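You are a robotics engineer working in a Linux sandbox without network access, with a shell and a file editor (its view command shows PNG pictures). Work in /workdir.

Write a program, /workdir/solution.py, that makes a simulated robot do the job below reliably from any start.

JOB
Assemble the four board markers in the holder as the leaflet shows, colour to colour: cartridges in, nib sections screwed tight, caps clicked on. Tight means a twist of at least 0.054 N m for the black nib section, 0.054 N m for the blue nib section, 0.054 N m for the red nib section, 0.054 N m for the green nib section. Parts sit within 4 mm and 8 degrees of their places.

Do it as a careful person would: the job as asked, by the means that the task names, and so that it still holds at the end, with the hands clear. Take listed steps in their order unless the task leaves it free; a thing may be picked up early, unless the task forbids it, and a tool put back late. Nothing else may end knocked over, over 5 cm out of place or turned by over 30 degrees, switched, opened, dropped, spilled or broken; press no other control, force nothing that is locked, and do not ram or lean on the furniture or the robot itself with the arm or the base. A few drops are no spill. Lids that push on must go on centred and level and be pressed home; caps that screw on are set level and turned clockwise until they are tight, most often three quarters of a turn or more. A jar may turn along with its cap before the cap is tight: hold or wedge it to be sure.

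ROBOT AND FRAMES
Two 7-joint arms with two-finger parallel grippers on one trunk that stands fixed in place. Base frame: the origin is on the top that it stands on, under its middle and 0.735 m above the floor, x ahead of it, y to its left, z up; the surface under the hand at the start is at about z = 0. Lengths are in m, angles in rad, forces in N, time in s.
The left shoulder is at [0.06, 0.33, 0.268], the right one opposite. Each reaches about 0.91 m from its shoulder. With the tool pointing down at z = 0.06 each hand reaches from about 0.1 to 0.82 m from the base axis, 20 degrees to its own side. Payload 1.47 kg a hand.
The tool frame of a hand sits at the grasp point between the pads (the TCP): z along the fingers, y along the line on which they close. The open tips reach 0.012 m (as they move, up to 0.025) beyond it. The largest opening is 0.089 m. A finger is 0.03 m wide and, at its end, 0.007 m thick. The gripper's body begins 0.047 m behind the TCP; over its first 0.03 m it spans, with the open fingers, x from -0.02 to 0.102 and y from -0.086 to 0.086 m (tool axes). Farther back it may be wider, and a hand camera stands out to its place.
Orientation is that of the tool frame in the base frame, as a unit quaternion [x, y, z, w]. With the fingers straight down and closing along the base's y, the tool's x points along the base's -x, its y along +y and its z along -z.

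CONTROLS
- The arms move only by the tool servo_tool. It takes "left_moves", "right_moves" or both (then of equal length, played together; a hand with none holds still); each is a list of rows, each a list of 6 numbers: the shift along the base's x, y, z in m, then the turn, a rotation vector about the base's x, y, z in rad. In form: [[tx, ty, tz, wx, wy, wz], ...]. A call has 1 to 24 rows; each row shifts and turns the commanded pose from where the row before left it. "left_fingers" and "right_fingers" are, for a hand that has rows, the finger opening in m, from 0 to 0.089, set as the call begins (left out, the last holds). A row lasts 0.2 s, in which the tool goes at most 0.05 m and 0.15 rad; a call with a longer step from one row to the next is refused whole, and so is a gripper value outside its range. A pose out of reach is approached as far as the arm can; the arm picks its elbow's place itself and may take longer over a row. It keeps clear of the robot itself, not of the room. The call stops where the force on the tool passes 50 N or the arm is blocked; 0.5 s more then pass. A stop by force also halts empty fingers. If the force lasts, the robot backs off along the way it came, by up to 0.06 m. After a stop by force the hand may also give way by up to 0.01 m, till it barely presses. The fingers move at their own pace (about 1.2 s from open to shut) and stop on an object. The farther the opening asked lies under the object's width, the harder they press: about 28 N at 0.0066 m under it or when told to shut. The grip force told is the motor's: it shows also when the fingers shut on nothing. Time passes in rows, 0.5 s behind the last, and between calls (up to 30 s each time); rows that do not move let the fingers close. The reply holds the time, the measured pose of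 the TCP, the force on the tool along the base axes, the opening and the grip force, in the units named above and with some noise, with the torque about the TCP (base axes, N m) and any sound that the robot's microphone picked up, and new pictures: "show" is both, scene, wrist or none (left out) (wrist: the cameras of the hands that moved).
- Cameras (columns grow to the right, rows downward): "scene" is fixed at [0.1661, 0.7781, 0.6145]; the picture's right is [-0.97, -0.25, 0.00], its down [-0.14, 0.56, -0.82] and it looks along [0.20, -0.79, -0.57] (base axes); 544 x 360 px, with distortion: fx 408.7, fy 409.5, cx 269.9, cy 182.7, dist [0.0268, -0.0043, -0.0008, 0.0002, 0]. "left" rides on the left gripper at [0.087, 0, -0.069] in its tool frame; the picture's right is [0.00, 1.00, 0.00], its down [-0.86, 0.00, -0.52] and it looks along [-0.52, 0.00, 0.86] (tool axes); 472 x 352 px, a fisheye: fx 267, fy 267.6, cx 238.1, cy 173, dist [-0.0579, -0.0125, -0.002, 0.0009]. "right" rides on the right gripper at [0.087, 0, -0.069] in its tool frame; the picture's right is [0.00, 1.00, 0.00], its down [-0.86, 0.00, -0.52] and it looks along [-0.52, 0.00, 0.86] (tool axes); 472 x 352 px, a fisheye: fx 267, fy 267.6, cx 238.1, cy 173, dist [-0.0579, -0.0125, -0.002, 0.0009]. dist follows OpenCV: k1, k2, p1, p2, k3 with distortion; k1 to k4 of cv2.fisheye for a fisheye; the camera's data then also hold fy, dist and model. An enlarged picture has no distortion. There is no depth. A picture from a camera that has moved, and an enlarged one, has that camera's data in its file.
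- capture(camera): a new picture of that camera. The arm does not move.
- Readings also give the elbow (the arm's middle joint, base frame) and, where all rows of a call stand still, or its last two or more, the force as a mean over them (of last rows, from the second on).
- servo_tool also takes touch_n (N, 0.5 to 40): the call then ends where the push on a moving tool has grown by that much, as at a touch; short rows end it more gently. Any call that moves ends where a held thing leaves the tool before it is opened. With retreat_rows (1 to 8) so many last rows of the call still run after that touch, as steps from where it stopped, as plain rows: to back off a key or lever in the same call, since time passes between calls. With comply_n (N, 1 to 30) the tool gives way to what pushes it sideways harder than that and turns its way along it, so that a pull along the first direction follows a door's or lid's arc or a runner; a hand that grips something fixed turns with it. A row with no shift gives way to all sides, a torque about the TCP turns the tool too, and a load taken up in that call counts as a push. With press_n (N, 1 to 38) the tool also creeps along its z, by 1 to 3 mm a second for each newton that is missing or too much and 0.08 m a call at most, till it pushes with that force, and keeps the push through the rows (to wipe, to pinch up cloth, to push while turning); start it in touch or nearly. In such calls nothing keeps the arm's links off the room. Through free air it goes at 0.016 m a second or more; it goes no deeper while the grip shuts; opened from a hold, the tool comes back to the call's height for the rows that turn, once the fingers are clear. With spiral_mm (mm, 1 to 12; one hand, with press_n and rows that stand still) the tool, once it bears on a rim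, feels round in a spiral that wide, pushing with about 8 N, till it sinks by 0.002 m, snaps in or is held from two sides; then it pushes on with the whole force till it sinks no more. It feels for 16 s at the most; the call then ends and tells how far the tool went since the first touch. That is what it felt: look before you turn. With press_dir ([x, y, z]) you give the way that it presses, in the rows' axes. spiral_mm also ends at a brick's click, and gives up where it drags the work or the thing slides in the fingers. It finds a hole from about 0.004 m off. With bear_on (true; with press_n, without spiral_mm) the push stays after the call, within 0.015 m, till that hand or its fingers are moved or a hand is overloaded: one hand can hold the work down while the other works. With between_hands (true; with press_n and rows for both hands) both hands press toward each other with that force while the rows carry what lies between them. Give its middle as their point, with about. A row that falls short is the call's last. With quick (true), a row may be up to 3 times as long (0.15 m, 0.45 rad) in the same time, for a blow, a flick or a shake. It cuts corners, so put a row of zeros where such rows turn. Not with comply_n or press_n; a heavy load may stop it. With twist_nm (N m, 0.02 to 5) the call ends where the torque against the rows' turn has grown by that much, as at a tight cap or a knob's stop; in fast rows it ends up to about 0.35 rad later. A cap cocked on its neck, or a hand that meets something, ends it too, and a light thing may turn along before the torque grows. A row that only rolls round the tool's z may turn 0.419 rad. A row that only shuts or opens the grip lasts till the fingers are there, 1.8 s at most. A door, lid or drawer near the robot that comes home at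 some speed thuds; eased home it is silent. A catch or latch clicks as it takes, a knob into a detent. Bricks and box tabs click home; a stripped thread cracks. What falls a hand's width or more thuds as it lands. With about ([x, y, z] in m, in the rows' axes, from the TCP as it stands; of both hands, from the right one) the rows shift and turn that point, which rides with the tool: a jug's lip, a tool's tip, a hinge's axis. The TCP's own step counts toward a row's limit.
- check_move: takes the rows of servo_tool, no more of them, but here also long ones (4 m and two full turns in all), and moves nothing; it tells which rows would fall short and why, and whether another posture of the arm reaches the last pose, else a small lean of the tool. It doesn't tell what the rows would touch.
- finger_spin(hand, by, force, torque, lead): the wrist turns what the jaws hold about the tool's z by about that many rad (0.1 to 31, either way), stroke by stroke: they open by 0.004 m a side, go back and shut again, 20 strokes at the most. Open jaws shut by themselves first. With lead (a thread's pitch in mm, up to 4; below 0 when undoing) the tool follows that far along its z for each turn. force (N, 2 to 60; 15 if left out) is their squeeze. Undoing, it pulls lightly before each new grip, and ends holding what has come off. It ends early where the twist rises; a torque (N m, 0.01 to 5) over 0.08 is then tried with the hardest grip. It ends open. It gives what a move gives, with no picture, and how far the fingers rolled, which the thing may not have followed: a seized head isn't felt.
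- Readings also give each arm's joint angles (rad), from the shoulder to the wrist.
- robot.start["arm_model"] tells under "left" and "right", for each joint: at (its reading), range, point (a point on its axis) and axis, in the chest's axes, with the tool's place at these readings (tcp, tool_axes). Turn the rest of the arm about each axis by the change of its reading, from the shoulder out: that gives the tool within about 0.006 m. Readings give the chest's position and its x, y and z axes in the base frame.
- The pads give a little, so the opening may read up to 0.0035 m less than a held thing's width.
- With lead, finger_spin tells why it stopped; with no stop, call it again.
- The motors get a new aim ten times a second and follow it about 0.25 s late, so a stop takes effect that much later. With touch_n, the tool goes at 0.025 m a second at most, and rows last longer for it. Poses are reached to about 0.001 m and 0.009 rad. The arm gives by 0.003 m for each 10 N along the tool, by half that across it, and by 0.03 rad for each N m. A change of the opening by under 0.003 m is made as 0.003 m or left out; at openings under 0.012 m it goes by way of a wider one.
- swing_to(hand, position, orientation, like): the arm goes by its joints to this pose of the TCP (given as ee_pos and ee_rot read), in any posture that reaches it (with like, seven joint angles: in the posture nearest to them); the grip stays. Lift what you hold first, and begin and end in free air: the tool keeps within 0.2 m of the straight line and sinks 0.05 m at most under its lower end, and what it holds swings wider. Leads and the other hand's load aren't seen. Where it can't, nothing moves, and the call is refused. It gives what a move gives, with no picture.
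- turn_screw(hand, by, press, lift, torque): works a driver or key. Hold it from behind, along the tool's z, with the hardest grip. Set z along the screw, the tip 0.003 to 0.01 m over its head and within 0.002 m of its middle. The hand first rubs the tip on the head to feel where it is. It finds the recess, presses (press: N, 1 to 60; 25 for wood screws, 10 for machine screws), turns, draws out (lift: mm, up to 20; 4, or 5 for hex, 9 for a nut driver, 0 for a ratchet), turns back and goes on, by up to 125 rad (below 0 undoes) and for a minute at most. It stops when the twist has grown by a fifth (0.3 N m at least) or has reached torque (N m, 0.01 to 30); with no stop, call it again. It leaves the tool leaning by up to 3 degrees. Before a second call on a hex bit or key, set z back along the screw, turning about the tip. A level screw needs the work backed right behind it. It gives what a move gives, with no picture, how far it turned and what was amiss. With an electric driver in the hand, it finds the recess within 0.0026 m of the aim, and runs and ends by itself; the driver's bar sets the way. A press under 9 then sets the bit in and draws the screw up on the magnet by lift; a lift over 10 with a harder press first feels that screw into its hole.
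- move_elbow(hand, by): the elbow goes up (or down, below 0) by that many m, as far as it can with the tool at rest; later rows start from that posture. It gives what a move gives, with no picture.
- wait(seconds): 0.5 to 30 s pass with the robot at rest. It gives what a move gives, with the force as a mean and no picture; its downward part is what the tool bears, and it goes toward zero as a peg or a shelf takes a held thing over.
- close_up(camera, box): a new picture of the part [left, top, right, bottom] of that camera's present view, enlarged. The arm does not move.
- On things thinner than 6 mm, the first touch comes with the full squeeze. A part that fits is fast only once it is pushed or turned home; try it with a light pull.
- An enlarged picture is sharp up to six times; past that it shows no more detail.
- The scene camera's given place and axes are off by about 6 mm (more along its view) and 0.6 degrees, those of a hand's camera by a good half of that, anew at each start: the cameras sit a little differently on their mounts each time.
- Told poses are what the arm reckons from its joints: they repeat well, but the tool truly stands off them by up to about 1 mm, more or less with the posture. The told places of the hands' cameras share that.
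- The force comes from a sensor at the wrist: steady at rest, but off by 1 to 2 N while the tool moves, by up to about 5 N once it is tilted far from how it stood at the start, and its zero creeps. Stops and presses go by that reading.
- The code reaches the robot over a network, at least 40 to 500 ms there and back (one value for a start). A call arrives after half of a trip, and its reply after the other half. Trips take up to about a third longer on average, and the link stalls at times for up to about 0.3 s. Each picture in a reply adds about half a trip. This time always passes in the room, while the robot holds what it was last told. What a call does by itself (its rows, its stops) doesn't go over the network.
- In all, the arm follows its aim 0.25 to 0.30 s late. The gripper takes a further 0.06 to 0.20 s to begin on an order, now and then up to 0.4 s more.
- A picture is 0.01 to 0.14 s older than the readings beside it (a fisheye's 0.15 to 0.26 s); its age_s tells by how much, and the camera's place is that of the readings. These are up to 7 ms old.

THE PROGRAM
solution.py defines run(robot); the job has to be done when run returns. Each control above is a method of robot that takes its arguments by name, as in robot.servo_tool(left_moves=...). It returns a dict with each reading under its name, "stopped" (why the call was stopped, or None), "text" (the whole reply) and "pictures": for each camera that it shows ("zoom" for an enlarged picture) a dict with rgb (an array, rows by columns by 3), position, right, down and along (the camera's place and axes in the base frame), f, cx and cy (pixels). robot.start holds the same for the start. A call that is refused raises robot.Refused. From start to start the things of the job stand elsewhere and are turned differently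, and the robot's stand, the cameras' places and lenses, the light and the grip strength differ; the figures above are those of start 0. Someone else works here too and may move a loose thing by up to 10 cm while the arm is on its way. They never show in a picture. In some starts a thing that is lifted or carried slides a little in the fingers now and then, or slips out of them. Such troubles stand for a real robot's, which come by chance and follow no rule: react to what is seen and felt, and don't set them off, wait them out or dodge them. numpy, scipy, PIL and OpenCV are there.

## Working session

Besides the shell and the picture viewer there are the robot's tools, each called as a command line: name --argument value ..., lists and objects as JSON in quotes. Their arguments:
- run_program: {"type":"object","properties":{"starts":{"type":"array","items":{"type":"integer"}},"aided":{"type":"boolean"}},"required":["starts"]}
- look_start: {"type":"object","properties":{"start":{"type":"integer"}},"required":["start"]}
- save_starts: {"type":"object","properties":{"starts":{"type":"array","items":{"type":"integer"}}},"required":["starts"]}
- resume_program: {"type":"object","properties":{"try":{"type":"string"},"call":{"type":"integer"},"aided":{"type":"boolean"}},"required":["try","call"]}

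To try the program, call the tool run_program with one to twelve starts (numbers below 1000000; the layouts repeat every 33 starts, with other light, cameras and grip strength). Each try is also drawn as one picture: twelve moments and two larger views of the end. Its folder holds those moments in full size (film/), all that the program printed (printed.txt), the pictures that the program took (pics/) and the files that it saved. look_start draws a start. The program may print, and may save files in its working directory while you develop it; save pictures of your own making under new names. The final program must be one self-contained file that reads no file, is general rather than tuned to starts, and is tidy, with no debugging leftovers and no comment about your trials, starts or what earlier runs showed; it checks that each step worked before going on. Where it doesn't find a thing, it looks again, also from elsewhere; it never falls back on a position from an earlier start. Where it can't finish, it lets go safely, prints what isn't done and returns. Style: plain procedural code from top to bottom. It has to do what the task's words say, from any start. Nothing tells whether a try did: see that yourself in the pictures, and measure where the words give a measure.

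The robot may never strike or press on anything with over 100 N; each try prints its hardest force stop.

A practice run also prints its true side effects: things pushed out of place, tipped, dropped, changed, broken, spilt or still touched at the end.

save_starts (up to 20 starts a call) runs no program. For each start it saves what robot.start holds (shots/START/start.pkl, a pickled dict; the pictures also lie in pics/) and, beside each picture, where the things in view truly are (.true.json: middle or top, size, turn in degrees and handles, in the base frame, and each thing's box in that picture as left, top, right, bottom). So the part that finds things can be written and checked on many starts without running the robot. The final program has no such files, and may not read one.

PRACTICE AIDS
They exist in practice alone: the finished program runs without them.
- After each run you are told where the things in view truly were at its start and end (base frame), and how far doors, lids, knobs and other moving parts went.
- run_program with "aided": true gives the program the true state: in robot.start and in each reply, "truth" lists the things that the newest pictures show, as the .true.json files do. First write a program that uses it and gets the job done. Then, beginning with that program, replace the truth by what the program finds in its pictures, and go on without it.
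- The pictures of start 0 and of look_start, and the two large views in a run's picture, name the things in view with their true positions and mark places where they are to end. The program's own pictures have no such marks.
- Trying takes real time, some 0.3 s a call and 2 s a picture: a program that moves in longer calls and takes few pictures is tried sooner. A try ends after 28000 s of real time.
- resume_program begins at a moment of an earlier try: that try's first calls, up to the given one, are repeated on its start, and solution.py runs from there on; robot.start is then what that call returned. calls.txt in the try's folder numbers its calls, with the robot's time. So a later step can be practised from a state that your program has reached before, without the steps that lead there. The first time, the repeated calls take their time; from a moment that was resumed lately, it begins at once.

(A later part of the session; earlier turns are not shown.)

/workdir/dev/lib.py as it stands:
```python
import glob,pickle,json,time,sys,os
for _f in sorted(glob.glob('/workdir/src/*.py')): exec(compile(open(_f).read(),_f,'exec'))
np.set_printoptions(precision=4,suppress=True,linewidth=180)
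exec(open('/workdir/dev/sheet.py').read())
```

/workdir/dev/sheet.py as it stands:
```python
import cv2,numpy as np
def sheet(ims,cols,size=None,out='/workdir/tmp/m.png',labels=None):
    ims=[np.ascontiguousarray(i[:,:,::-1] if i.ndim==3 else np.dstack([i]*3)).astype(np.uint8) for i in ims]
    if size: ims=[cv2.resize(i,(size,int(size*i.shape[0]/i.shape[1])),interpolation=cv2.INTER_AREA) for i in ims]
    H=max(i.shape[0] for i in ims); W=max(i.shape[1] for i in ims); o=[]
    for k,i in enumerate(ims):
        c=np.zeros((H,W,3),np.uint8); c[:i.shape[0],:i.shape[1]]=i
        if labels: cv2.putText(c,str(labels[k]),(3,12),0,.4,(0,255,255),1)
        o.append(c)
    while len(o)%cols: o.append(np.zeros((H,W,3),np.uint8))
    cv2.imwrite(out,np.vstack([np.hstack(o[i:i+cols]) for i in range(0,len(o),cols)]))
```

run_program --starts '[2,3,5,9,13,14,18,23,24,26,30,31]' --aided true

```text
start 2: the program ran to its end; ended at 97 s after 74 calls; force stops 0; side effects: none; picture: runs/028_start2/film.png
truly, at the start (base frame, m): marker holder middle [0.157, 0.059, 0.016], turned -91.0 degrees; black barrel middle [0.487, 0.215, 0.055], turned -90.0 degrees; black ink cartridge middle [0.487, 0.015, 0.06], turned -90.0 degrees; blue barrel middle [0.487, 0.315, 0.055], turned -90.0 degrees; blue ink cartridge middle [0.487, -0.085, 0.06], turned -90.0 degrees; red barrel middle [0.487, 0.165, 0.055], turned -90.0 degrees; red ink cartridge middle [0.487, 0.065, 0.06], turned -90.0 degrees; green barrel middle [0.487, 0.265, 0.055], turned -90.0 degrees; green ink cartridge middle [0.487, -0.035, 0.06], turned -90.0 degrees; black nib section middle [0.148, -0.112, 0.009], turned 9.0 degrees; black marker cap middle [0.452, -0.082, 0.019],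 turned 167.0 degrees; blue nib section middle [0.388, 0.091, 0.017], turned -157.0 degrees; blue marker cap middle [0.449, 0.051, 0.019], turned -85.0 degrees; red nib section middle [0.354, 0.25, 0.017], turned 40.0 degrees; red marker cap middle [0.552, -0.111, 0.015], turned 59.0 degrees; green nib section middle [0.391, 0.308, 0.017], turned 72.0 degrees
truly, at the end (base frame, m): marker holder middle [0.157, 0.059, 0.016], turned -91.0 degrees; black barrel middle [0.487, 0.215, 0.055], turned -90.0 degrees; black ink cartridge middle [0.487, 0.015, 0.06], turned -90.0 degrees; blue barrel middle [0.487, 0.315, 0.055], turned -90.0 degrees; blue ink cartridge middle [0.487, -0.085, 0.06], turned -90.0 degrees; red barrel middle [0.487, 0.165, 0.055], turned -90.0 degrees; red ink cartridge middle [0.487, 0.065, 0.06], turned -90.0 degrees; green barrel middle [0.487, 0.265, 0.055], turned -90.0 degrees; green ink cartridge middle [0.487, -0.035, 0.06], turned -90.0 degrees; black nib section middle [0.148, -0.112, 0.009], turned 9.0 degrees; black marker cap middle [0.452, -0.082, 0.019], turned 167.0 degrees; blue nib section middle [0.388, 0.091, 0.017], turned -157.0 degrees; blue marker cap middle [0.449, 0.051, 0.019], turned -85.0 degrees; red nib section middle [0.354, 0.25, 0.017], turned 40.0 degrees; red marker cap middle [0.552, -0.111, 0.015], turned 59.0 degrees; green nib section middle [0.391, 0.308, 0.017], turned 72.0 degrees
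True 4 18 16 real 66

start 3: the program ran to its end; ended at 96 s after 72 calls; force stops 0; side effects: none; picture: runs/028_start3/film.png
truly, at the start (base frame, m): marker holder middle [0.293, -0.015, 0.024], turned -86.0 degrees; black barrel middle [0.487, 0.215, 0.055], turned -90.0 degrees; black ink cartridge middle [0.487, 0.015, 0.06], turned -90.0 degrees; blue barrel middle [0.487, 0.315, 0.055], turned -90.0 degrees; blue ink cartridge middle [0.487, -0.085, 0.06], turned -90.0 degrees; red barrel middle [0.487, 0.165, 0.055], turned -90.0 degrees; red ink cartridge middle [0.487, 0.065, 0.06], turned -90.0 degrees; green barrel middle [0.487, 0.265, 0.055], turned -90.0 degrees; green ink cartridge middle [0.487, -0.035, 0.06], turned -90.0 degrees; black nib section middle [0.323, 0.127, 0.017], turned 89.0 degrees; black marker cap middle [0.295, 0.212, 0.019], turned -144.0 degrees; blue nib section middle [0.145, 0.125, 0.009], turned -50.0 degrees; blue marker cap middle [0.444, 0.112, 0.019], turned 162.0 degrees; red nib section middle [0.159, 0.016, 0.009], turned -99.0 degrees; red marker cap middle [0.202, 0.26, 0.019], turned 142.0 degrees; green nib section middle [0.36, 0.25, 0.017], turned -18.0 degrees
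truly, at the end (base frame, m): marker holder middle [0.293, -0.015, 0.024], turned -86.0 degrees; black barrel middle [0.487, 0.215, 0.055], turned -90.0 degrees; black ink cartridge middle [0.487, 0.015, 0.06], turned -90.0 degrees; blue barrel middle [0.487, 0.315, 0.055], turned -90.0 degrees; blue ink cartridge middle [0.487, -0.085, 0.06], turned -90.0 degrees; red barrel middle [0.487, 0.165, 0.055], turned -90.0 degrees; red ink cartridge middle [0.487, 0.065, 0.06], turned -90.0 degrees; green barrel middle [0.487, 0.265, 0.055], turned -90.0 degrees; green ink cartridge middle [0.487, -0.035, 0.06], turned -90.0 degrees; black nib section middle [0.323, 0.127, 0.017], turned 89.0 degrees; black marker cap middle [0.295, 0.212, 0.019], turned -144.0 degrees; blue nib section middle [0.145, 0.125, 0.009], turned -50.0 degrees; blue marker cap middle [0.444, 0.112, 0.019], turned 162.0 degrees; red nib section middle [0.159, 0.016, 0.009], turned -99.0 degrees; red marker cap middle [0.202, 0.26, 0.019], turned 142.0 degrees; green nib section middle [0.36, 0.25, 0.017], turned -18.0 degrees
True 4 18 16 real 68

start 5: the program ran to its end; ended at 115 s after 67 calls; force stops 4, the hardest at 59 N; side effects: none; picture: runs/028_start5/film.png
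truly, at the start (base frame, m): marker holder middle [0.332, 0.475, 0.024], turned -23.0 degrees; black barrel middle [0.487, 0.515, 0.055], turned -90.0 degrees; black ink cartridge middle [0.487, 0.315, 0.06], turned -90.0 degrees; blue barrel middle [0.487, 0.615, 0.055], turned -90.0 degrees; blue ink cartridge middle [0.487, 0.215, 0.06], turned -90.0 degrees; red barrel middle [0.487, 0.465, 0.055], turned -90.0 degrees; red ink cartridge middle [0.487, 0.365, 0.06], turned -90.0 degrees; green barrel middle [0.487, 0.565, 0.055], turned -90.0 degrees; green ink cartridge middle [0.487, 0.265, 0.06], turned -90.0 degrees; black nib section middle [0.293, 0.296, 0.017], turned -84.0 degrees; black marker cap middle [0.345, 0.325, 0.019], turned -142.0 degrees; blue nib section middle [0.072, 0.61, 0.009], turned 100.0 degrees; blue marker cap middle [0.36, 0.636, 0.019], turned -176.0 degrees; red nib section middle [0.419, 0.609, 0.017], turned 101.0 degrees; red marker cap middle [0.421, 0.211, 0.019], turned 94.0 degrees; green nib section middle [0.165, 0.465, 0.009], turned -141.0 degrees
truly, at the end (base frame, m): marker holder middle [0.332, 0.475, 0.024], turned -23.0 degrees; black barrel middle [0.487, 0.515, 0.055], turned -90.0 degrees; black ink cartridge middle [0.487, 0.315, 0.06], turned -90.0 degrees; blue barrel middle [0.487, 0.615, 0.055], turned -90.0 degrees; blue ink cartridge middle [0.487, 0.215, 0.06], turned -90.0 degrees; red barrel middle [0.487, 0.465, 0.055], turned -90.0 degrees; red ink cartridge middle [0.487, 0.365, 0.06], turned -90.0 degrees; green barrel middle [0.487, 0.565, 0.055], turned -90.0 degrees; green ink cartridge middle [0.487, 0.265, 0.06], turned -90.0 degrees; black nib section middle [0.293, 0.296, 0.017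], turned -84.0 degrees; black marker cap middle [0.345, 0.325, 0.019], turned -142.0 degrees; blue nib section middle [0.072, 0.61, 0.009], turned 100.0 degrees; blue marker cap middle [0.36, 0.636, 0.019], turned -176.0 degrees; red nib section middle [0.419, 0.609, 0.017], turned 101.0 degrees; red marker cap middle [0.421, 0.211, 0.019], turned 94.0 degrees; green nib section middle [0.165, 0.465, 0.009], turned -141.0 degrees
cell 0.44 -0.03 ['right']
cell 0.16 -0.03 ['right']
cell 0.16 0.25 ['right', 'right', 'right']
cell 0.44 0.25 ['right', 'right', 'right']
cell 0.44 0.53 ['right', 'right', 'right']
cell 0.16 0.53 []
False 4 11 16 real 69

start 9: the program ran to its end; ended at 93 s after 74 calls; force stops 0; side effects: none; picture: runs/028_start9/film.png
truly, at the start (base frame, m): marker holder middle [0.252, 0.11, 0.024], turned 88.0 degrees; black barrel middle [0.437, 0.215, 0.055], turned -90.0 degrees; black ink cartridge middle [0.437, 0.015, 0.06], turned -90.0 degrees; blue barrel middle [0.437, 0.315, 0.055], turned -90.0 degrees; blue ink cartridge middle [0.437, -0.085, 0.06], turned -90.0 degrees; red barrel middle [0.437, 0.165, 0.055], turned -90.0 degrees; red ink cartridge middle [0.437, 0.065, 0.06], turned -90.0 degrees; green barrel middle [0.437, 0.265, 0.055], turned -90.0 degrees; green ink cartridge middle [0.437, -0.035, 0.06], turned -90.0 degrees; black nib section middle [0.284, 0.354, 0.017], turned 125.0 degrees; black marker cap middle [0.299, -0.121, 0.019], turned -108.0 degrees; blue nib section middle [0.126, -0.019, 0.01], turned -92.0 degrees; blue marker cap middle [0.281, 0.257, 0.019], turned -179.0 degrees; red nib section middle [0.4, 0.12, 0.017], turned -13.0 degrees; red marker cap middle [0.231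, 0.246, 0.019], turned 171.0 degrees; green nib section middle [0.375, 0.267, 0.017], turned 57.0 degrees
truly, at the end (base frame, m): marker holder middle [0.252, 0.11, 0.024], turned 88.0 degrees; black barrel middle [0.437, 0.215, 0.055], turned -90.0 degrees; black ink cartridge middle [0.437, 0.015, 0.06], turned -90.0 degrees; blue barrel middle [0.437, 0.315, 0.055], turned -90.0 degrees; blue ink cartridge middle [0.437, -0.085, 0.06], turned -90.0 degrees; red barrel middle [0.437, 0.165, 0.055], turned -90.0 degrees; red ink cartridge middle [0.437, 0.065, 0.06], turned -90.0 degrees; green barrel middle [0.437, 0.265, 0.055], turned -90.0 degrees; green ink cartridge middle [0.437, -0.035, 0.06], turned -90.0 degrees; black nib section middle [0.284, 0.354, 0.017], turned 125.0 degrees; black marker cap middle [0.299, -0.121, 0.019], turned -108.0 degrees; blue nib section middle [0.126, -0.019, 0.01], turned -92.0 degrees; blue marker cap middle [0.281, 0.257, 0.019], turned -179.0 degrees; red nib section middle [0.4, 0.12, 0.017], turned -13.0 degrees; red marker cap middle [0.231, 0.246, 0.019], turned 171.0 degrees; green nib section middle [0.375, 0.267, 0.017], turned 57.0 degrees
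True 4 18 16 real 73

start 13: the program ran to its end; ended at 89 s after 72 calls; force stops 0; side effects: none; picture: runs/028_start13/film.png
truly, at the start (base frame, m): marker holder middle [0.308, -0.117, 0.024], turned 176.0 degrees; black barrel middle [0.487, 0.215, 0.055], turned -90.0 degrees; black ink cartridge middle [0.487, 0.015, 0.06], turned -90.0 degrees; blue barrel middle [0.487, 0.315, 0.055], turned -90.0 degrees; blue ink cartridge middle [0.487, -0.085, 0.06], turned -90.0 degrees; red barrel middle [0.487, 0.165, 0.055], turned -90.0 degrees; red ink cartridge middle [0.487, 0.065, 0.06], turned -90.0 degrees; green barrel middle [0.487, 0.265, 0.055], turned -90.0 degrees; green ink cartridge middle [0.487, -0.035, 0.06], turned -90.0 degrees; black nib section middle [0.456, 0.151, 0.017], turned 9.0 degrees; black marker cap middle [0.45, -0.156, 0.011], turned -90.0 degrees; blue nib section middle [0.161, 0.057, 0.009], turned 111.0 degrees; blue marker cap middle [0.304, 0.368, 0.019], turned -44.0 degrees; red nib section middle [0.339, 0.013, 0.017], turned -106.0 degrees; red marker cap middle [0.19, 0.27, 0.016], turned -152.0 degrees; green nib section middle [0.37, 0.354, 0.017], turned -51.0 degrees
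truly, at the end (base frame, m): marker holder middle [0.308, -0.117, 0.024], turned 176.0 degrees; black barrel middle [0.487, 0.215, 0.055], turned -90.0 degrees; black ink cartridge middle [0.487, 0.015, 0.06], turned -90.0 degrees; blue barrel middle [0.487, 0.315, 0.055], turned -90.0 degrees; blue ink cartridge middle [0.487, -0.085, 0.06], turned -90.0 degrees; red barrel middle [0.487, 0.165, 0.055], turned -90.0 degrees; red ink cartridge middle [0.487, 0.065, 0.06], turned -90.0 degrees; green barrel middle [0.487, 0.265, 0.055], turned -90.0 degrees; green ink cartridge middle [0.487, -0.035, 0.06], turned -90.0 degrees; black nib section middle [0.456, 0.151, 0.017], turned 9.0 degrees; black marker cap middle [0.45, -0.156, 0.011], turned -90.0 degrees; blue nib section middle [0.161, 0.057, 0.009], turned 111.0 degrees; blue marker cap middle [0.304, 0.368, 0.019], turned -44.0 degrees; red nib section middle [0.339, 0.013, 0.017], turned -106.0 degrees; red marker cap middle [0.19, 0.27, 0.016], turned -152.0 degrees; green nib section middle [0.37, 0.354, 0.017], turned -51.0 degrees
True 4 18 16 real 66

start 14: the program ran to its end; ended at 88 s after 71 calls; force stops 0; side effects: none; picture: runs/028_start14/film.png
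truly, at the start (base frame, m): marker holder middle [0.216, -0.085, 0.024], turned 15.0 degrees; black barrel middle [0.487, 0.215, 0.055], turned -90.0 degrees; black ink cartridge middle [0.487, 0.015, 0.06], turned -90.0 degrees; blue barrel middle [0.487, 0.315, 0.055], turned -90.0 degrees; blue ink cartridge middle [0.487, -0.085, 0.06], turned -90.0 degrees; red barrel middle [0.487, 0.165, 0.055], turned -90.0 degrees; red ink cartridge middle [0.487, 0.065, 0.06], turned -90.0 degrees; green barrel middle [0.487, 0.265, 0.055], turned -90.0 degrees; green ink cartridge middle [0.487, -0.035, 0.06], turned -90.0 degrees; black nib section middle [0.297, 0.218, 0.017], turned 69.0 degrees; black marker cap middle [0.162, 0.048, 0.011], turned -162.0 degrees; blue nib section middle [0.332, 0.257, 0.017], turned 60.0 degrees; blue marker cap middle [0.489, 0.123, 0.019], turned -99.0 degrees; red nib section middle [0.417, 0.281, 0.017], turned 14.0 degrees; red marker cap middle [0.165, 0.245, 0.011], turned 180.0 degrees; green nib section middle [0.223, 0.12, 0.017], turned 145.0 degrees
truly, at the end (base frame, m): marker holder middle [0.216, -0.085, 0.024], turned 15.0 degrees; black barrel middle [0.487, 0.215, 0.055], turned -90.0 degrees; black ink cartridge middle [0.487, 0.015, 0.06], turned -90.0 degrees; blue barrel middle [0.487, 0.315, 0.055], turned -90.0 degrees; blue ink cartridge middle [0.487, -0.085, 0.06], turned -90.0 degrees; red barrel middle [0.487, 0.165, 0.055], turned -90.0 degrees; red ink cartridge middle [0.487, 0.065, 0.06], turned -90.0 degrees; green barrel middle [0.487, 0.265, 0.055], turned -90.0 degrees; green ink cartridge middle [0.487, -0.035, 0.06], turned -90.0 degrees; black nib section middle [0.297, 0.218,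 0.017], turned 69.0 degrees; black marker cap middle [0.162, 0.048, 0.011], turned -162.0 degrees; blue nib section middle [0.332, 0.257, 0.017], turned 60.0 degrees; blue marker cap middle [0.489, 0.123, 0.019], turned -99.0 degrees; red nib section middle [0.417, 0.281, 0.017], turned 14.0 degrees; red marker cap middle [0.165, 0.245, 0.011], turned 180.0 degrees; green nib section middle [0.223, 0.12, 0.017], turned 145.0 degrees
True 4 18 16 real 64

start 18: the program ran to its end; ended at 97 s after 71 calls; force stops 0; side effects: none; picture: runs/028_start18/film.png
truly, at the start (base frame, m): marker holder middle [0.374, 0.233, 0.024], turned 53.0 degrees; black barrel middle [0.487, 0.215, 0.055], turned -90.0 degrees; black ink cartridge middle [0.487, 0.015, 0.06], turned -90.0 degrees; blue barrel middle [0.487, 0.315, 0.055], turned -90.0 degrees; blue ink cartridge middle [0.487, -0.085, 0.06], turned -90.0 degrees; red barrel middle [0.487, 0.165, 0.055], turned -90.0 degrees; red ink cartridge middle [0.487, 0.065, 0.06], turned -90.0 degrees; green barrel middle [0.487, 0.265, 0.055], turned -90.0 degrees; green ink cartridge middle [0.487, -0.035, 0.06], turned -90.0 degrees; black nib section middle [0.231, 0.33, 0.017], turned 131.0 degrees; black marker cap middle [0.356, -0.061, 0.019], turned 68.0 degrees; blue nib section middle [0.41, -0.048, 0.017], turned -37.0 degrees; blue marker cap middle [0.257, -0.132, 0.019], turned 160.0 degrees; red nib section middle [0.149, 0.2, 0.009], turned -178.0 degrees; red marker cap middle [0.176, -0.016, 0.011], turned 59.0 degrees; green nib section middle [0.281, 0.08, 0.017], turned -80.0 degrees
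truly, at the end (base frame, m): marker holder middle [0.374, 0.233, 0.024], turned 53.0 degrees; black barrel middle [0.487, 0.215, 0.055], turned -90.0 degrees; black ink cartridge middle [0.487, 0.015, 0.06], turned -90.0 degrees; blue barrel middle [0.487, 0.315, 0.055], turned -90.0 degrees; blue ink cartridge middle [0.487, -0.085, 0.06], turned -90.0 degrees; red barrel middle [0.487, 0.165, 0.055], turned -90.0 degrees; red ink cartridge middle [0.487, 0.065, 0.06], turned -90.0 degrees; green barrel middle [0.487, 0.265, 0.055], turned -90.0 degrees; green ink cartridge middle [0.487, -0.035, 0.06], turned -90.0 degrees; black nib section middle [0.231, 0.33, 0.017], turned 131.0 degrees; black marker cap middle [0.356, -0.061, 0.019], turned 68.0 degrees; blue nib section middle [0.41, -0.048, 0.017], turned -37.0 degrees; blue marker cap middle [0.257, -0.132, 0.019], turned 160.0 degrees; red nib section middle [0.149, 0.2, 0.009], turned -178.0 degrees; red marker cap middle [0.176, -0.016, 0.011], turned 59.0 degrees; green nib section middle [0.281, 0.08, 0.017], turned -80.0 degrees
True 4 18 16 real 64

start 23: the program ran to its end; ended at 90 s after 71 calls; force stops 0; side effects: none; picture: runs/028_start23/film.png
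truly, at the start (base frame, m): marker holder middle [0.334, 0.134, 0.024], turned -58.0 degrees; black barrel middle [0.456, 0.218, 0.055], turned -90.0 degrees; black ink cartridge middle [0.455, 0.018, 0.06], turned -90.0 degrees; blue barrel middle [0.457, 0.318, 0.055], turned -90.0 degrees; blue ink cartridge middle [0.454, -0.082, 0.06], turned -90.0 degrees; red barrel middle [0.456, 0.168, 0.055], turned -90.0 degrees; red ink cartridge middle [0.455, 0.068, 0.06], turned -90.0 degrees; green barrel middle [0.457, 0.268, 0.055], turned -90.0 degrees; green ink cartridge middle [0.454, -0.032, 0.06], turned -90.0 degrees; black nib section middle [0.11, 0.135, 0.009], turned -156.0 degrees; black marker cap middle [0.408, -0.109, 0.019], turned 138.0 degrees; blue nib section middle [0.549, 0.318, 0.009], turned -90.0 degrees; blue marker cap middle [0.402, 0.296, 0.019], turned -143.0 degrees; red nib section middle [0.142, 0.081, 0.009], turned 143.0 degrees; red marker cap middle [0.347, -0.096, 0.019], turned -133.0 degrees; green nib section middle [0.254, 0.265, 0.017], turned -131.0 degrees
truly, at the end (base frame, m): marker holder middle [0.334, 0.134, 0.024], turned -58.0 degrees; black barrel middle [0.456, 0.218, 0.055], turned -90.0 degrees; black ink cartridge middle [0.455, 0.018, 0.06], turned -90.0 degrees; blue barrel middle [0.457, 0.318, 0.055], turned -90.0 degrees; blue ink cartridge middle [0.454, -0.082, 0.06], turned -90.0 degrees; red barrel middle [0.456, 0.168, 0.055], turned -90.0 degrees; red ink cartridge middle [0.455, 0.068, 0.06], turned -90.0 degrees; green barrel middle [0.457, 0.268, 0.055], turned -90.0 degrees; green ink cartridge middle [0.454, -0.032, 0.06], turned -90.0 degrees; black nib section middle [0.11,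 0.135, 0.009], turned -156.0 degrees; black marker cap middle [0.408, -0.109, 0.019], turned 138.0 degrees; blue nib section middle [0.549, 0.318, 0.009], turned -90.0 degrees; blue marker cap middle [0.402, 0.296, 0.019], turned -143.0 degrees; red nib section middle [0.142, 0.081, 0.009], turned 143.0 degrees; red marker cap middle [0.347, -0.096, 0.019], turned -133.0 degrees; green nib section middle [0.254, 0.265, 0.017], turned -131.0 degrees
True 4 18 16 real 65

start 24: the program ran to its end; ended at 89 s after 72 calls; force stops 0; side effects: none; picture: runs/028_start24/film.png
truly, at the start (base frame, m): marker holder middle [0.343, 0.037, 0.024], turned -156.0 degrees; black barrel middle [0.487, 0.215, 0.055], turned -90.0 degrees; black ink cartridge middle [0.487, 0.015, 0.06], turned -90.0 degrees; blue barrel middle [0.487, 0.315, 0.055], turned -90.0 degrees; blue ink cartridge middle [0.487, -0.085, 0.06], turned -90.0 degrees; red barrel middle [0.487, 0.165, 0.055], turned -90.0 degrees; red ink cartridge middle [0.487, 0.065, 0.06], turned -90.0 degrees; green barrel middle [0.487, 0.265, 0.055], turned -90.0 degrees; green ink cartridge middle [0.487, -0.035, 0.06], turned -90.0 degrees; black nib section middle [0.439, 0.16, 0.017], turned -63.0 degrees; black marker cap middle [0.422, 0.216, 0.019], turned 173.0 degrees; blue nib section middle [0.174, 0.189, 0.009], turned -154.0 degrees; blue marker cap middle [0.443, 0.262, 0.019], turned -105.0 degrees; red nib section middle [0.14, 0.068, 0.009], turned 124.0 degrees; red marker cap middle [0.309, 0.224, 0.019], turned -75.0 degrees; green nib section middle [0.447, 0.339, 0.017], turned 99.0 degrees
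truly, at the end (base frame, m): marker holder middle [0.343, 0.037, 0.024], turned -156.0 degrees; black barrel middle [0.487, 0.215, 0.055], turned -90.0 degrees; black ink cartridge middle [0.487, 0.015, 0.06], turned -90.0 degrees; blue barrel middle [0.487, 0.315, 0.055], turned -90.0 degrees; blue ink cartridge middle [0.487, -0.085, 0.06], turned -90.0 degrees; red barrel middle [0.487, 0.165, 0.055], turned -90.0 degrees; red ink cartridge middle [0.487, 0.065, 0.06], turned -90.0 degrees; green barrel middle [0.487, 0.265, 0.055], turned -90.0 degrees; green ink cartridge middle [0.487, -0.035, 0.06], turned -90.0 degrees; black nib section middle [0.439, 0.16, 0.017], turned -63.0 degrees; black marker cap middle [0.422, 0.216, 0.019], turned 173.0 degrees; blue nib section middle [0.174, 0.189, 0.009], turned -154.0 degrees; blue marker cap middle [0.443, 0.262, 0.019], turned -105.0 degrees; red nib section middle [0.14, 0.068, 0.009], turned 124.0 degrees; red marker cap middle [0.309, 0.224, 0.019], turned -75.0 degrees; green nib section middle [0.447, 0.339, 0.017], turned 99.0 degrees
True 4 18 16 real 68

start 26: the program ran to its end; ended at 93 s after 71 calls; force stops 0; side effects: none; picture: runs/028_start26/film.png
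truly, at the start (base frame, m): marker holder middle [0.353, -0.037, 0.024], turned -95.0 degrees; black barrel middle [0.487, 0.215, 0.055], turned -90.0 degrees; black ink cartridge middle [0.487, 0.015, 0.06], turned -90.0 degrees; blue barrel middle [0.487, 0.315, 0.055], turned -90.0 degrees; blue ink cartridge middle [0.487, -0.085, 0.06], turned -90.0 degrees; red barrel middle [0.487, 0.165, 0.055], turned -90.0 degrees; red ink cartridge middle [0.487, 0.065, 0.06], turned -90.0 degrees; green barrel middle [0.487, 0.265, 0.055], turned -90.0 degrees; green ink cartridge middle [0.487, -0.035, 0.06], turned -90.0 degrees; black nib section middle [0.457, 0.393, 0.009], turned 96.0 degrees; black marker cap middle [0.252, 0.212, 0.019], turned -17.0 degrees; blue nib section middle [0.289, 0.2, 0.017], turned 167.0 degrees; blue marker cap middle [0.203, 0.117, 0.019], turned -131.0 degrees; red nib section middle [0.507, 0.396, 0.009], turned 83.0 degrees; red marker cap middle [0.165, -0.083, 0.011], turned 7.0 degrees; green nib section middle [0.188, 0.182, 0.013], turned 154.0 degrees
truly, at the end (base frame, m): marker holder middle [0.353, -0.037, 0.024], turned -95.0 degrees; black barrel middle [0.487, 0.215, 0.055], turned -90.0 degrees; black ink cartridge middle [0.487, 0.015, 0.06], turned -90.0 degrees; blue barrel middle [0.487, 0.315, 0.055], turned -90.0 degrees; blue ink cartridge middle [0.487, -0.085, 0.06], turned -90.0 degrees; red barrel middle [0.487, 0.165, 0.055], turned -90.0 degrees; red ink cartridge middle [0.487, 0.065, 0.06], turned -90.0 degrees; green barrel middle [0.487, 0.265, 0.055], turned -90.0 degrees; green ink cartridge middle [0.487, -0.035, 0.06], turned -90.0 degrees; black nib section middle [0.457, 0.393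, 0.009], turned 96.0 degrees; black marker cap middle [0.252, 0.212, 0.019], turned -17.0 degrees; blue nib section middle [0.289, 0.2, 0.017], turned 167.0 degrees; blue marker cap middle [0.203, 0.117, 0.019], turned -131.0 degrees; red nib section middle [0.507, 0.396, 0.009], turned 83.0 degrees; red marker cap middle [0.165, -0.083, 0.011], turned 7.0 degrees; green nib section middle [0.188, 0.182, 0.013], turned 154.0 degrees
True 4 18 16 real 67

start 30: the program ran to its end; ended at 89 s after 68 calls; force stops 5, the hardest at 50 N; side effects: none; picture: runs/028_start30/film.png
truly, at the start (base frame, m): marker holder middle [0.263, 0.399, 0.024], turned 72.0 degrees; black barrel middle [0.487, 0.515, 0.055], turned -90.0 degrees; black ink cartridge middle [0.487, 0.315, 0.06], turned -90.0 degrees; blue barrel middle [0.487, 0.615, 0.055], turned -90.0 degrees; blue ink cartridge middle [0.487, 0.215, 0.06], turned -90.0 degrees; red barrel middle [0.487, 0.465, 0.055], turned -90.0 degrees; red ink cartridge middle [0.487, 0.365, 0.06], turned -90.0 degrees; green barrel middle [0.487, 0.565, 0.055], turned -90.0 degrees; green ink cartridge middle [0.487, 0.265, 0.06], turned -90.0 degrees; black nib section middle [0.158, 0.473, 0.009], turned -87.0 degrees; black marker cap middle [0.365, 0.367, 0.019], turned 131.0 degrees; blue nib section middle [0.299, 0.581, 0.017], turned 56.0 degrees; blue marker cap middle [0.218, 0.604, 0.019], turned 158.0 degrees; red nib section middle [0.145, 0.635, 0.009], turned -130.0 degrees; red marker cap middle [0.435, 0.303, 0.019], turned -123.0 degrees; green nib section middle [0.413, 0.518, 0.017], turned 63.0 degrees
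truly, at the end (base frame, m): marker holder middle [0.263, 0.399, 0.024], turned 72.0 degrees; black barrel middle [0.487, 0.515, 0.055], turned -90.0 degrees; black ink cartridge middle [0.487, 0.315, 0.06], turned -90.0 degrees; blue barrel middle [0.487, 0.615, 0.055], turned -90.0 degrees; blue ink cartridge middle [0.487, 0.215, 0.06], turned -90.0 degrees; red barrel middle [0.487, 0.465, 0.055], turned -90.0 degrees; red ink cartridge middle [0.487, 0.365, 0.06], turned -90.0 degrees; green barrel middle [0.487, 0.565, 0.055], turned -90.0 degrees; green ink cartridge middle [0.487, 0.265, 0.06], turned -90.0 degrees; black nib section middle [0.158, 0.473, 0.009], turned -87.0 degrees; black marker cap middle [0.365, 0.367, 0.019], turned 131.0 degrees; blue nib section middle [0.299, 0.581, 0.017], turned 56.0 degrees; blue marker cap middle [0.218, 0.604, 0.019], turned 158.0 degrees; red nib section middle [0.145, 0.635, 0.009], turned -130.0 degrees; red marker cap middle [0.435, 0.303, 0.019], turned -123.0 degrees; green nib section middle [0.413, 0.518, 0.017], turned 63.0 degrees
cell 0.44 -0.03 ['right', 'right']
cell 0.16 -0.03 ['right', 'right']
cell 0.16 0.25 ['right', 'right', 'right']
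cell 0.44 0.25 ['right', 'right', 'right']
cell 0.44 0.53 ['right', 'right', 'right']
cell 0.16 0.53 []
False 4 13 16 real 63

start 31: the program ran to its end; ended at 96 s after 71 calls; force stops 0; side effects: none; picture: runs/028_start31/film.png
truly, at the start (base frame, m): marker holder middle [0.261, -0.024, 0.024], turned -13.0 degrees; black barrel middle [0.467, 0.215, 0.055], turned -89.0 degrees; black ink cartridge middle [0.469, 0.015, 0.06], turned -89.0 degrees; blue barrel middle [0.466, 0.315, 0.055], turned -89.0 degrees; blue ink cartridge middle [0.471, -0.084, 0.06], turned -89.0 degrees; red barrel middle [0.467, 0.165, 0.055], turned -89.0 degrees; red ink cartridge middle [0.469, 0.065, 0.06], turned -89.0 degrees; green barrel middle [0.466, 0.265, 0.055], turned -89.0 degrees; green ink cartridge middle [0.47, -0.034, 0.06], turned -89.0 degrees; black nib section middle [0.315, -0.127, 0.017], turned -180.0 degrees; black marker cap middle [0.488, -0.136, 0.019], turned -70.0 degrees; blue nib section middle [0.274, 0.252, 0.017], turned 79.0 degrees; blue marker cap middle [0.21, 0.151, 0.019], turned -117.0 degrees; red nib section middle [0.26, 0.117, 0.017], turned 130.0 degrees; red marker cap middle [0.325, 0.308, 0.019], turned 156.0 degrees; green nib section middle [0.381, 0.34, 0.017], turned -173.0 degrees
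truly, at the end (base frame, m): marker holder middle [0.261, -0.024, 0.024], turned -13.0 degrees; black barrel middle [0.467, 0.215, 0.055], turned -89.0 degrees; black ink cartridge middle [0.469, 0.015, 0.06], turned -89.0 degrees; blue barrel middle [0.466, 0.315, 0.055], turned -89.0 degrees; blue ink cartridge middle [0.471, -0.084, 0.06], turned -89.0 degrees; red barrel middle [0.467, 0.165, 0.055], turned -89.0 degrees; red ink cartridge middle [0.469, 0.065, 0.06], turned -89.0 degrees; green barrel middle [0.466, 0.265, 0.055], turned -89.0 degrees; green ink cartridge middle [0.47, -0.034, 0.06], turned -89.0 degrees; black nib section middle [0.315, -0.127, 0.017], turned -180.0 degrees; black marker cap middle [0.488, -0.136, 0.019], turned -70.0 degrees; blue nib section middle [0.274, 0.252, 0.017], turned 79.0 degrees; blue marker cap middle [0.21, 0.151, 0.019], turned -117.0 degrees; red nib section middle [0.26, 0.117, 0.017], turned 130.0 degrees; red marker cap middle [0.325, 0.308, 0.019], turned 156.0 degrees; green nib section middle [0.381, 0.34, 0.017], turned -173.0 degrees
True 4 18 16 real 68
```

```bash
cd /workdir
head -24 runs/028_start5/calls.txt | tr '\n' ';'; echo; head -22 runs/028_start30/calls.txt | tr '\n' ';'; ls runs/028_start5/film; python3 - <<'E'
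exec(open('/workdir/dev/lib.py').read())
import glob
fs=sorted(glob.glob('runs/028_start5/film/*.png'))[:4]+sorted(glob.glob('runs/028_start30/film/*.png'))[:2]
sheet([cv2.imread(f)[:,:,::-1] for f in fs],3,520,labels=[f[5:] for f in fs])
for n in (5,30):
    d=pickle.load(open(f'runs/028_start{n}/data.pkl','rb'))
    s=pickle.load(open(f'shots/{n}/start.pkl','rb')); print(s['left_ee_pos'],s['left_joint angles'],s['right_ee_pos'])
    for v in d['fingers']: print(v['hand'],v['p'],v['posture'])
E
```

```text
1 0.9 s servo_tool;2 2.0 s servo_tool;3 4.0 s swing_to;4 6.0 s swing_to;5 8.0 s servo_tool;6 9.8 s swing_to;7 10.2 s close_up;8 12.2 s swing_to;9 14.1 s swing_to;10 14.4 s close_up;11 16.4 s servo_tool;12 17.8 s swing_to;13 19.5 s servo_tool;14 21.7 s swing_to;15 23.6 s swing_to;16 23.9 s close_up;17 26.2 s swing_to;18 28.3 s swing_to;19 30.3 s swing_to;20 30.7 s close_up;21 32.5 s servo_tool;22 34.0 s swing_to;23 36.3 s swing_to;24 38.5 s swing_to;
1 0.8 s servo_tool;2 1.6 s servo_tool;3 3.3 s swing_to;4 5.1 s swing_to;5 6.8 s swing_to;6 8.3 s servo_tool;7 9.7 s swing_to;8 9.8 s close_up;9 11.5 s swing_to;10 13.2 s swing_to;11 13.2 s close_up;12 14.9 s servo_tool;13 16.0 s swing_to;14 17.6 s servo_tool;15 19.2 s swing_to;16 20.9 s swing_to;17 21.0 s close_up;18 22.8 s swing_to;19 24.6 s swing_to;20 26.4 s swing_to;21 26.4 s close_up;22 27.9 s servo_tool;00_0s.png
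01_12s.png
02_18s.png
03_30s.png
04_42s.png
05_56s.png
06_62s.png
07_74s.png
08_87s.png
09_99s.png
10_104s.png
11_115s.png
[0.0675, 0.7301, 0.3251] [-1.51, -0.267, -0.035, 2.039, -0.009, 1.37, 1.6] [0.3852, 0.0695, 0.3204]
right [0.2431 0.0295 0.3057] [ 0.995  0.246  0.012  1.515  0.147  1.963 -2.023]
right [ 0.3651 -0.2575  0.2977] [-0.26  -0.496 -0.12   2.508  0.826  1.522 -1.562]
left [0.3709 0.2386 0.3112] [ 0.34  -0.555  0.047  2.323 -0.143  1.353  1.459]
left [ 0.2287 -0.0077  0.3117] [ 0.993 -0.415  0.026  2.231  0.161  1.25  -1.119]
[0.3329, 0.4661, 0.3647] [-0.913, -0.613, 0.304, 2.166, 0.173, 1.567, 2.48] [0.3899, 0.0347, 0.3009]
right [0.2422 0.0296 0.3063] [ 1.07   0.241 -0.075  1.52   0.162  1.96  -2.033]
right [ 0.3647 -0.2564  0.2965] [-0.281 -0.511 -0.108  2.531  0.848  1.513 -1.555]
left [0.3707 0.2371 0.3116] [ 0.337 -0.557  0.054  2.325 -0.14   1.351  1.456]
left [ 0.2288 -0.0064  0.3118] [ 0.99  -0.415  0.024  2.229  0.164  1.258 -1.126]
```

View /workdir/tmp/m.png

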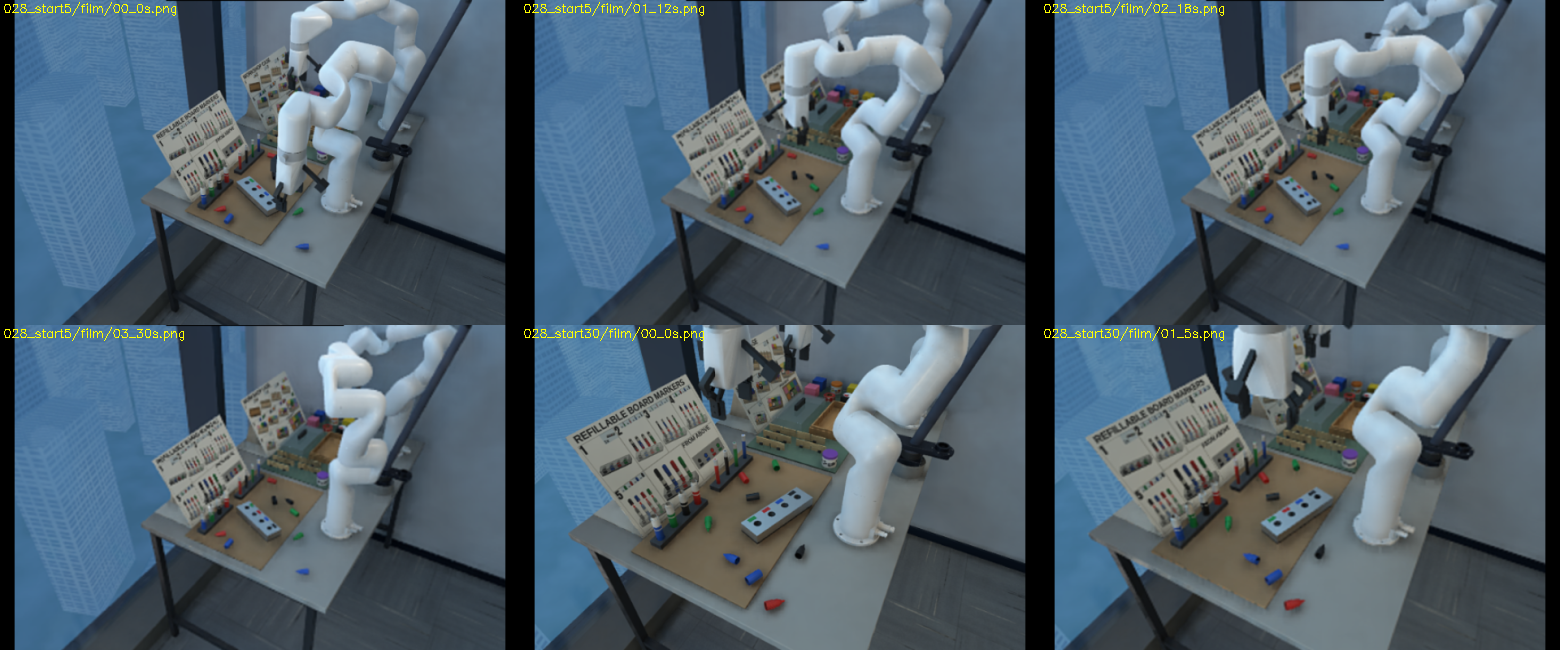

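```bash
cd /workdir; ls; wc -l src/* dev/*
```

```text
dev
pics
runs
shots
solution.py
src
start0
tmp
   19 src/00_head.py
  126 src/10_kin.py
  158 src/20_shapes.py
  136 src/30_motion.py
   71 src/40_look.py
    8 dev/build.sh
   27 dev/collect.py
   73 dev/kin.py
    4 dev/lib.py
   10 dev/mont.py
   11 dev/sheet.py
    3 dev/x.sh
   81 dev/xlib.py
  727 total
```

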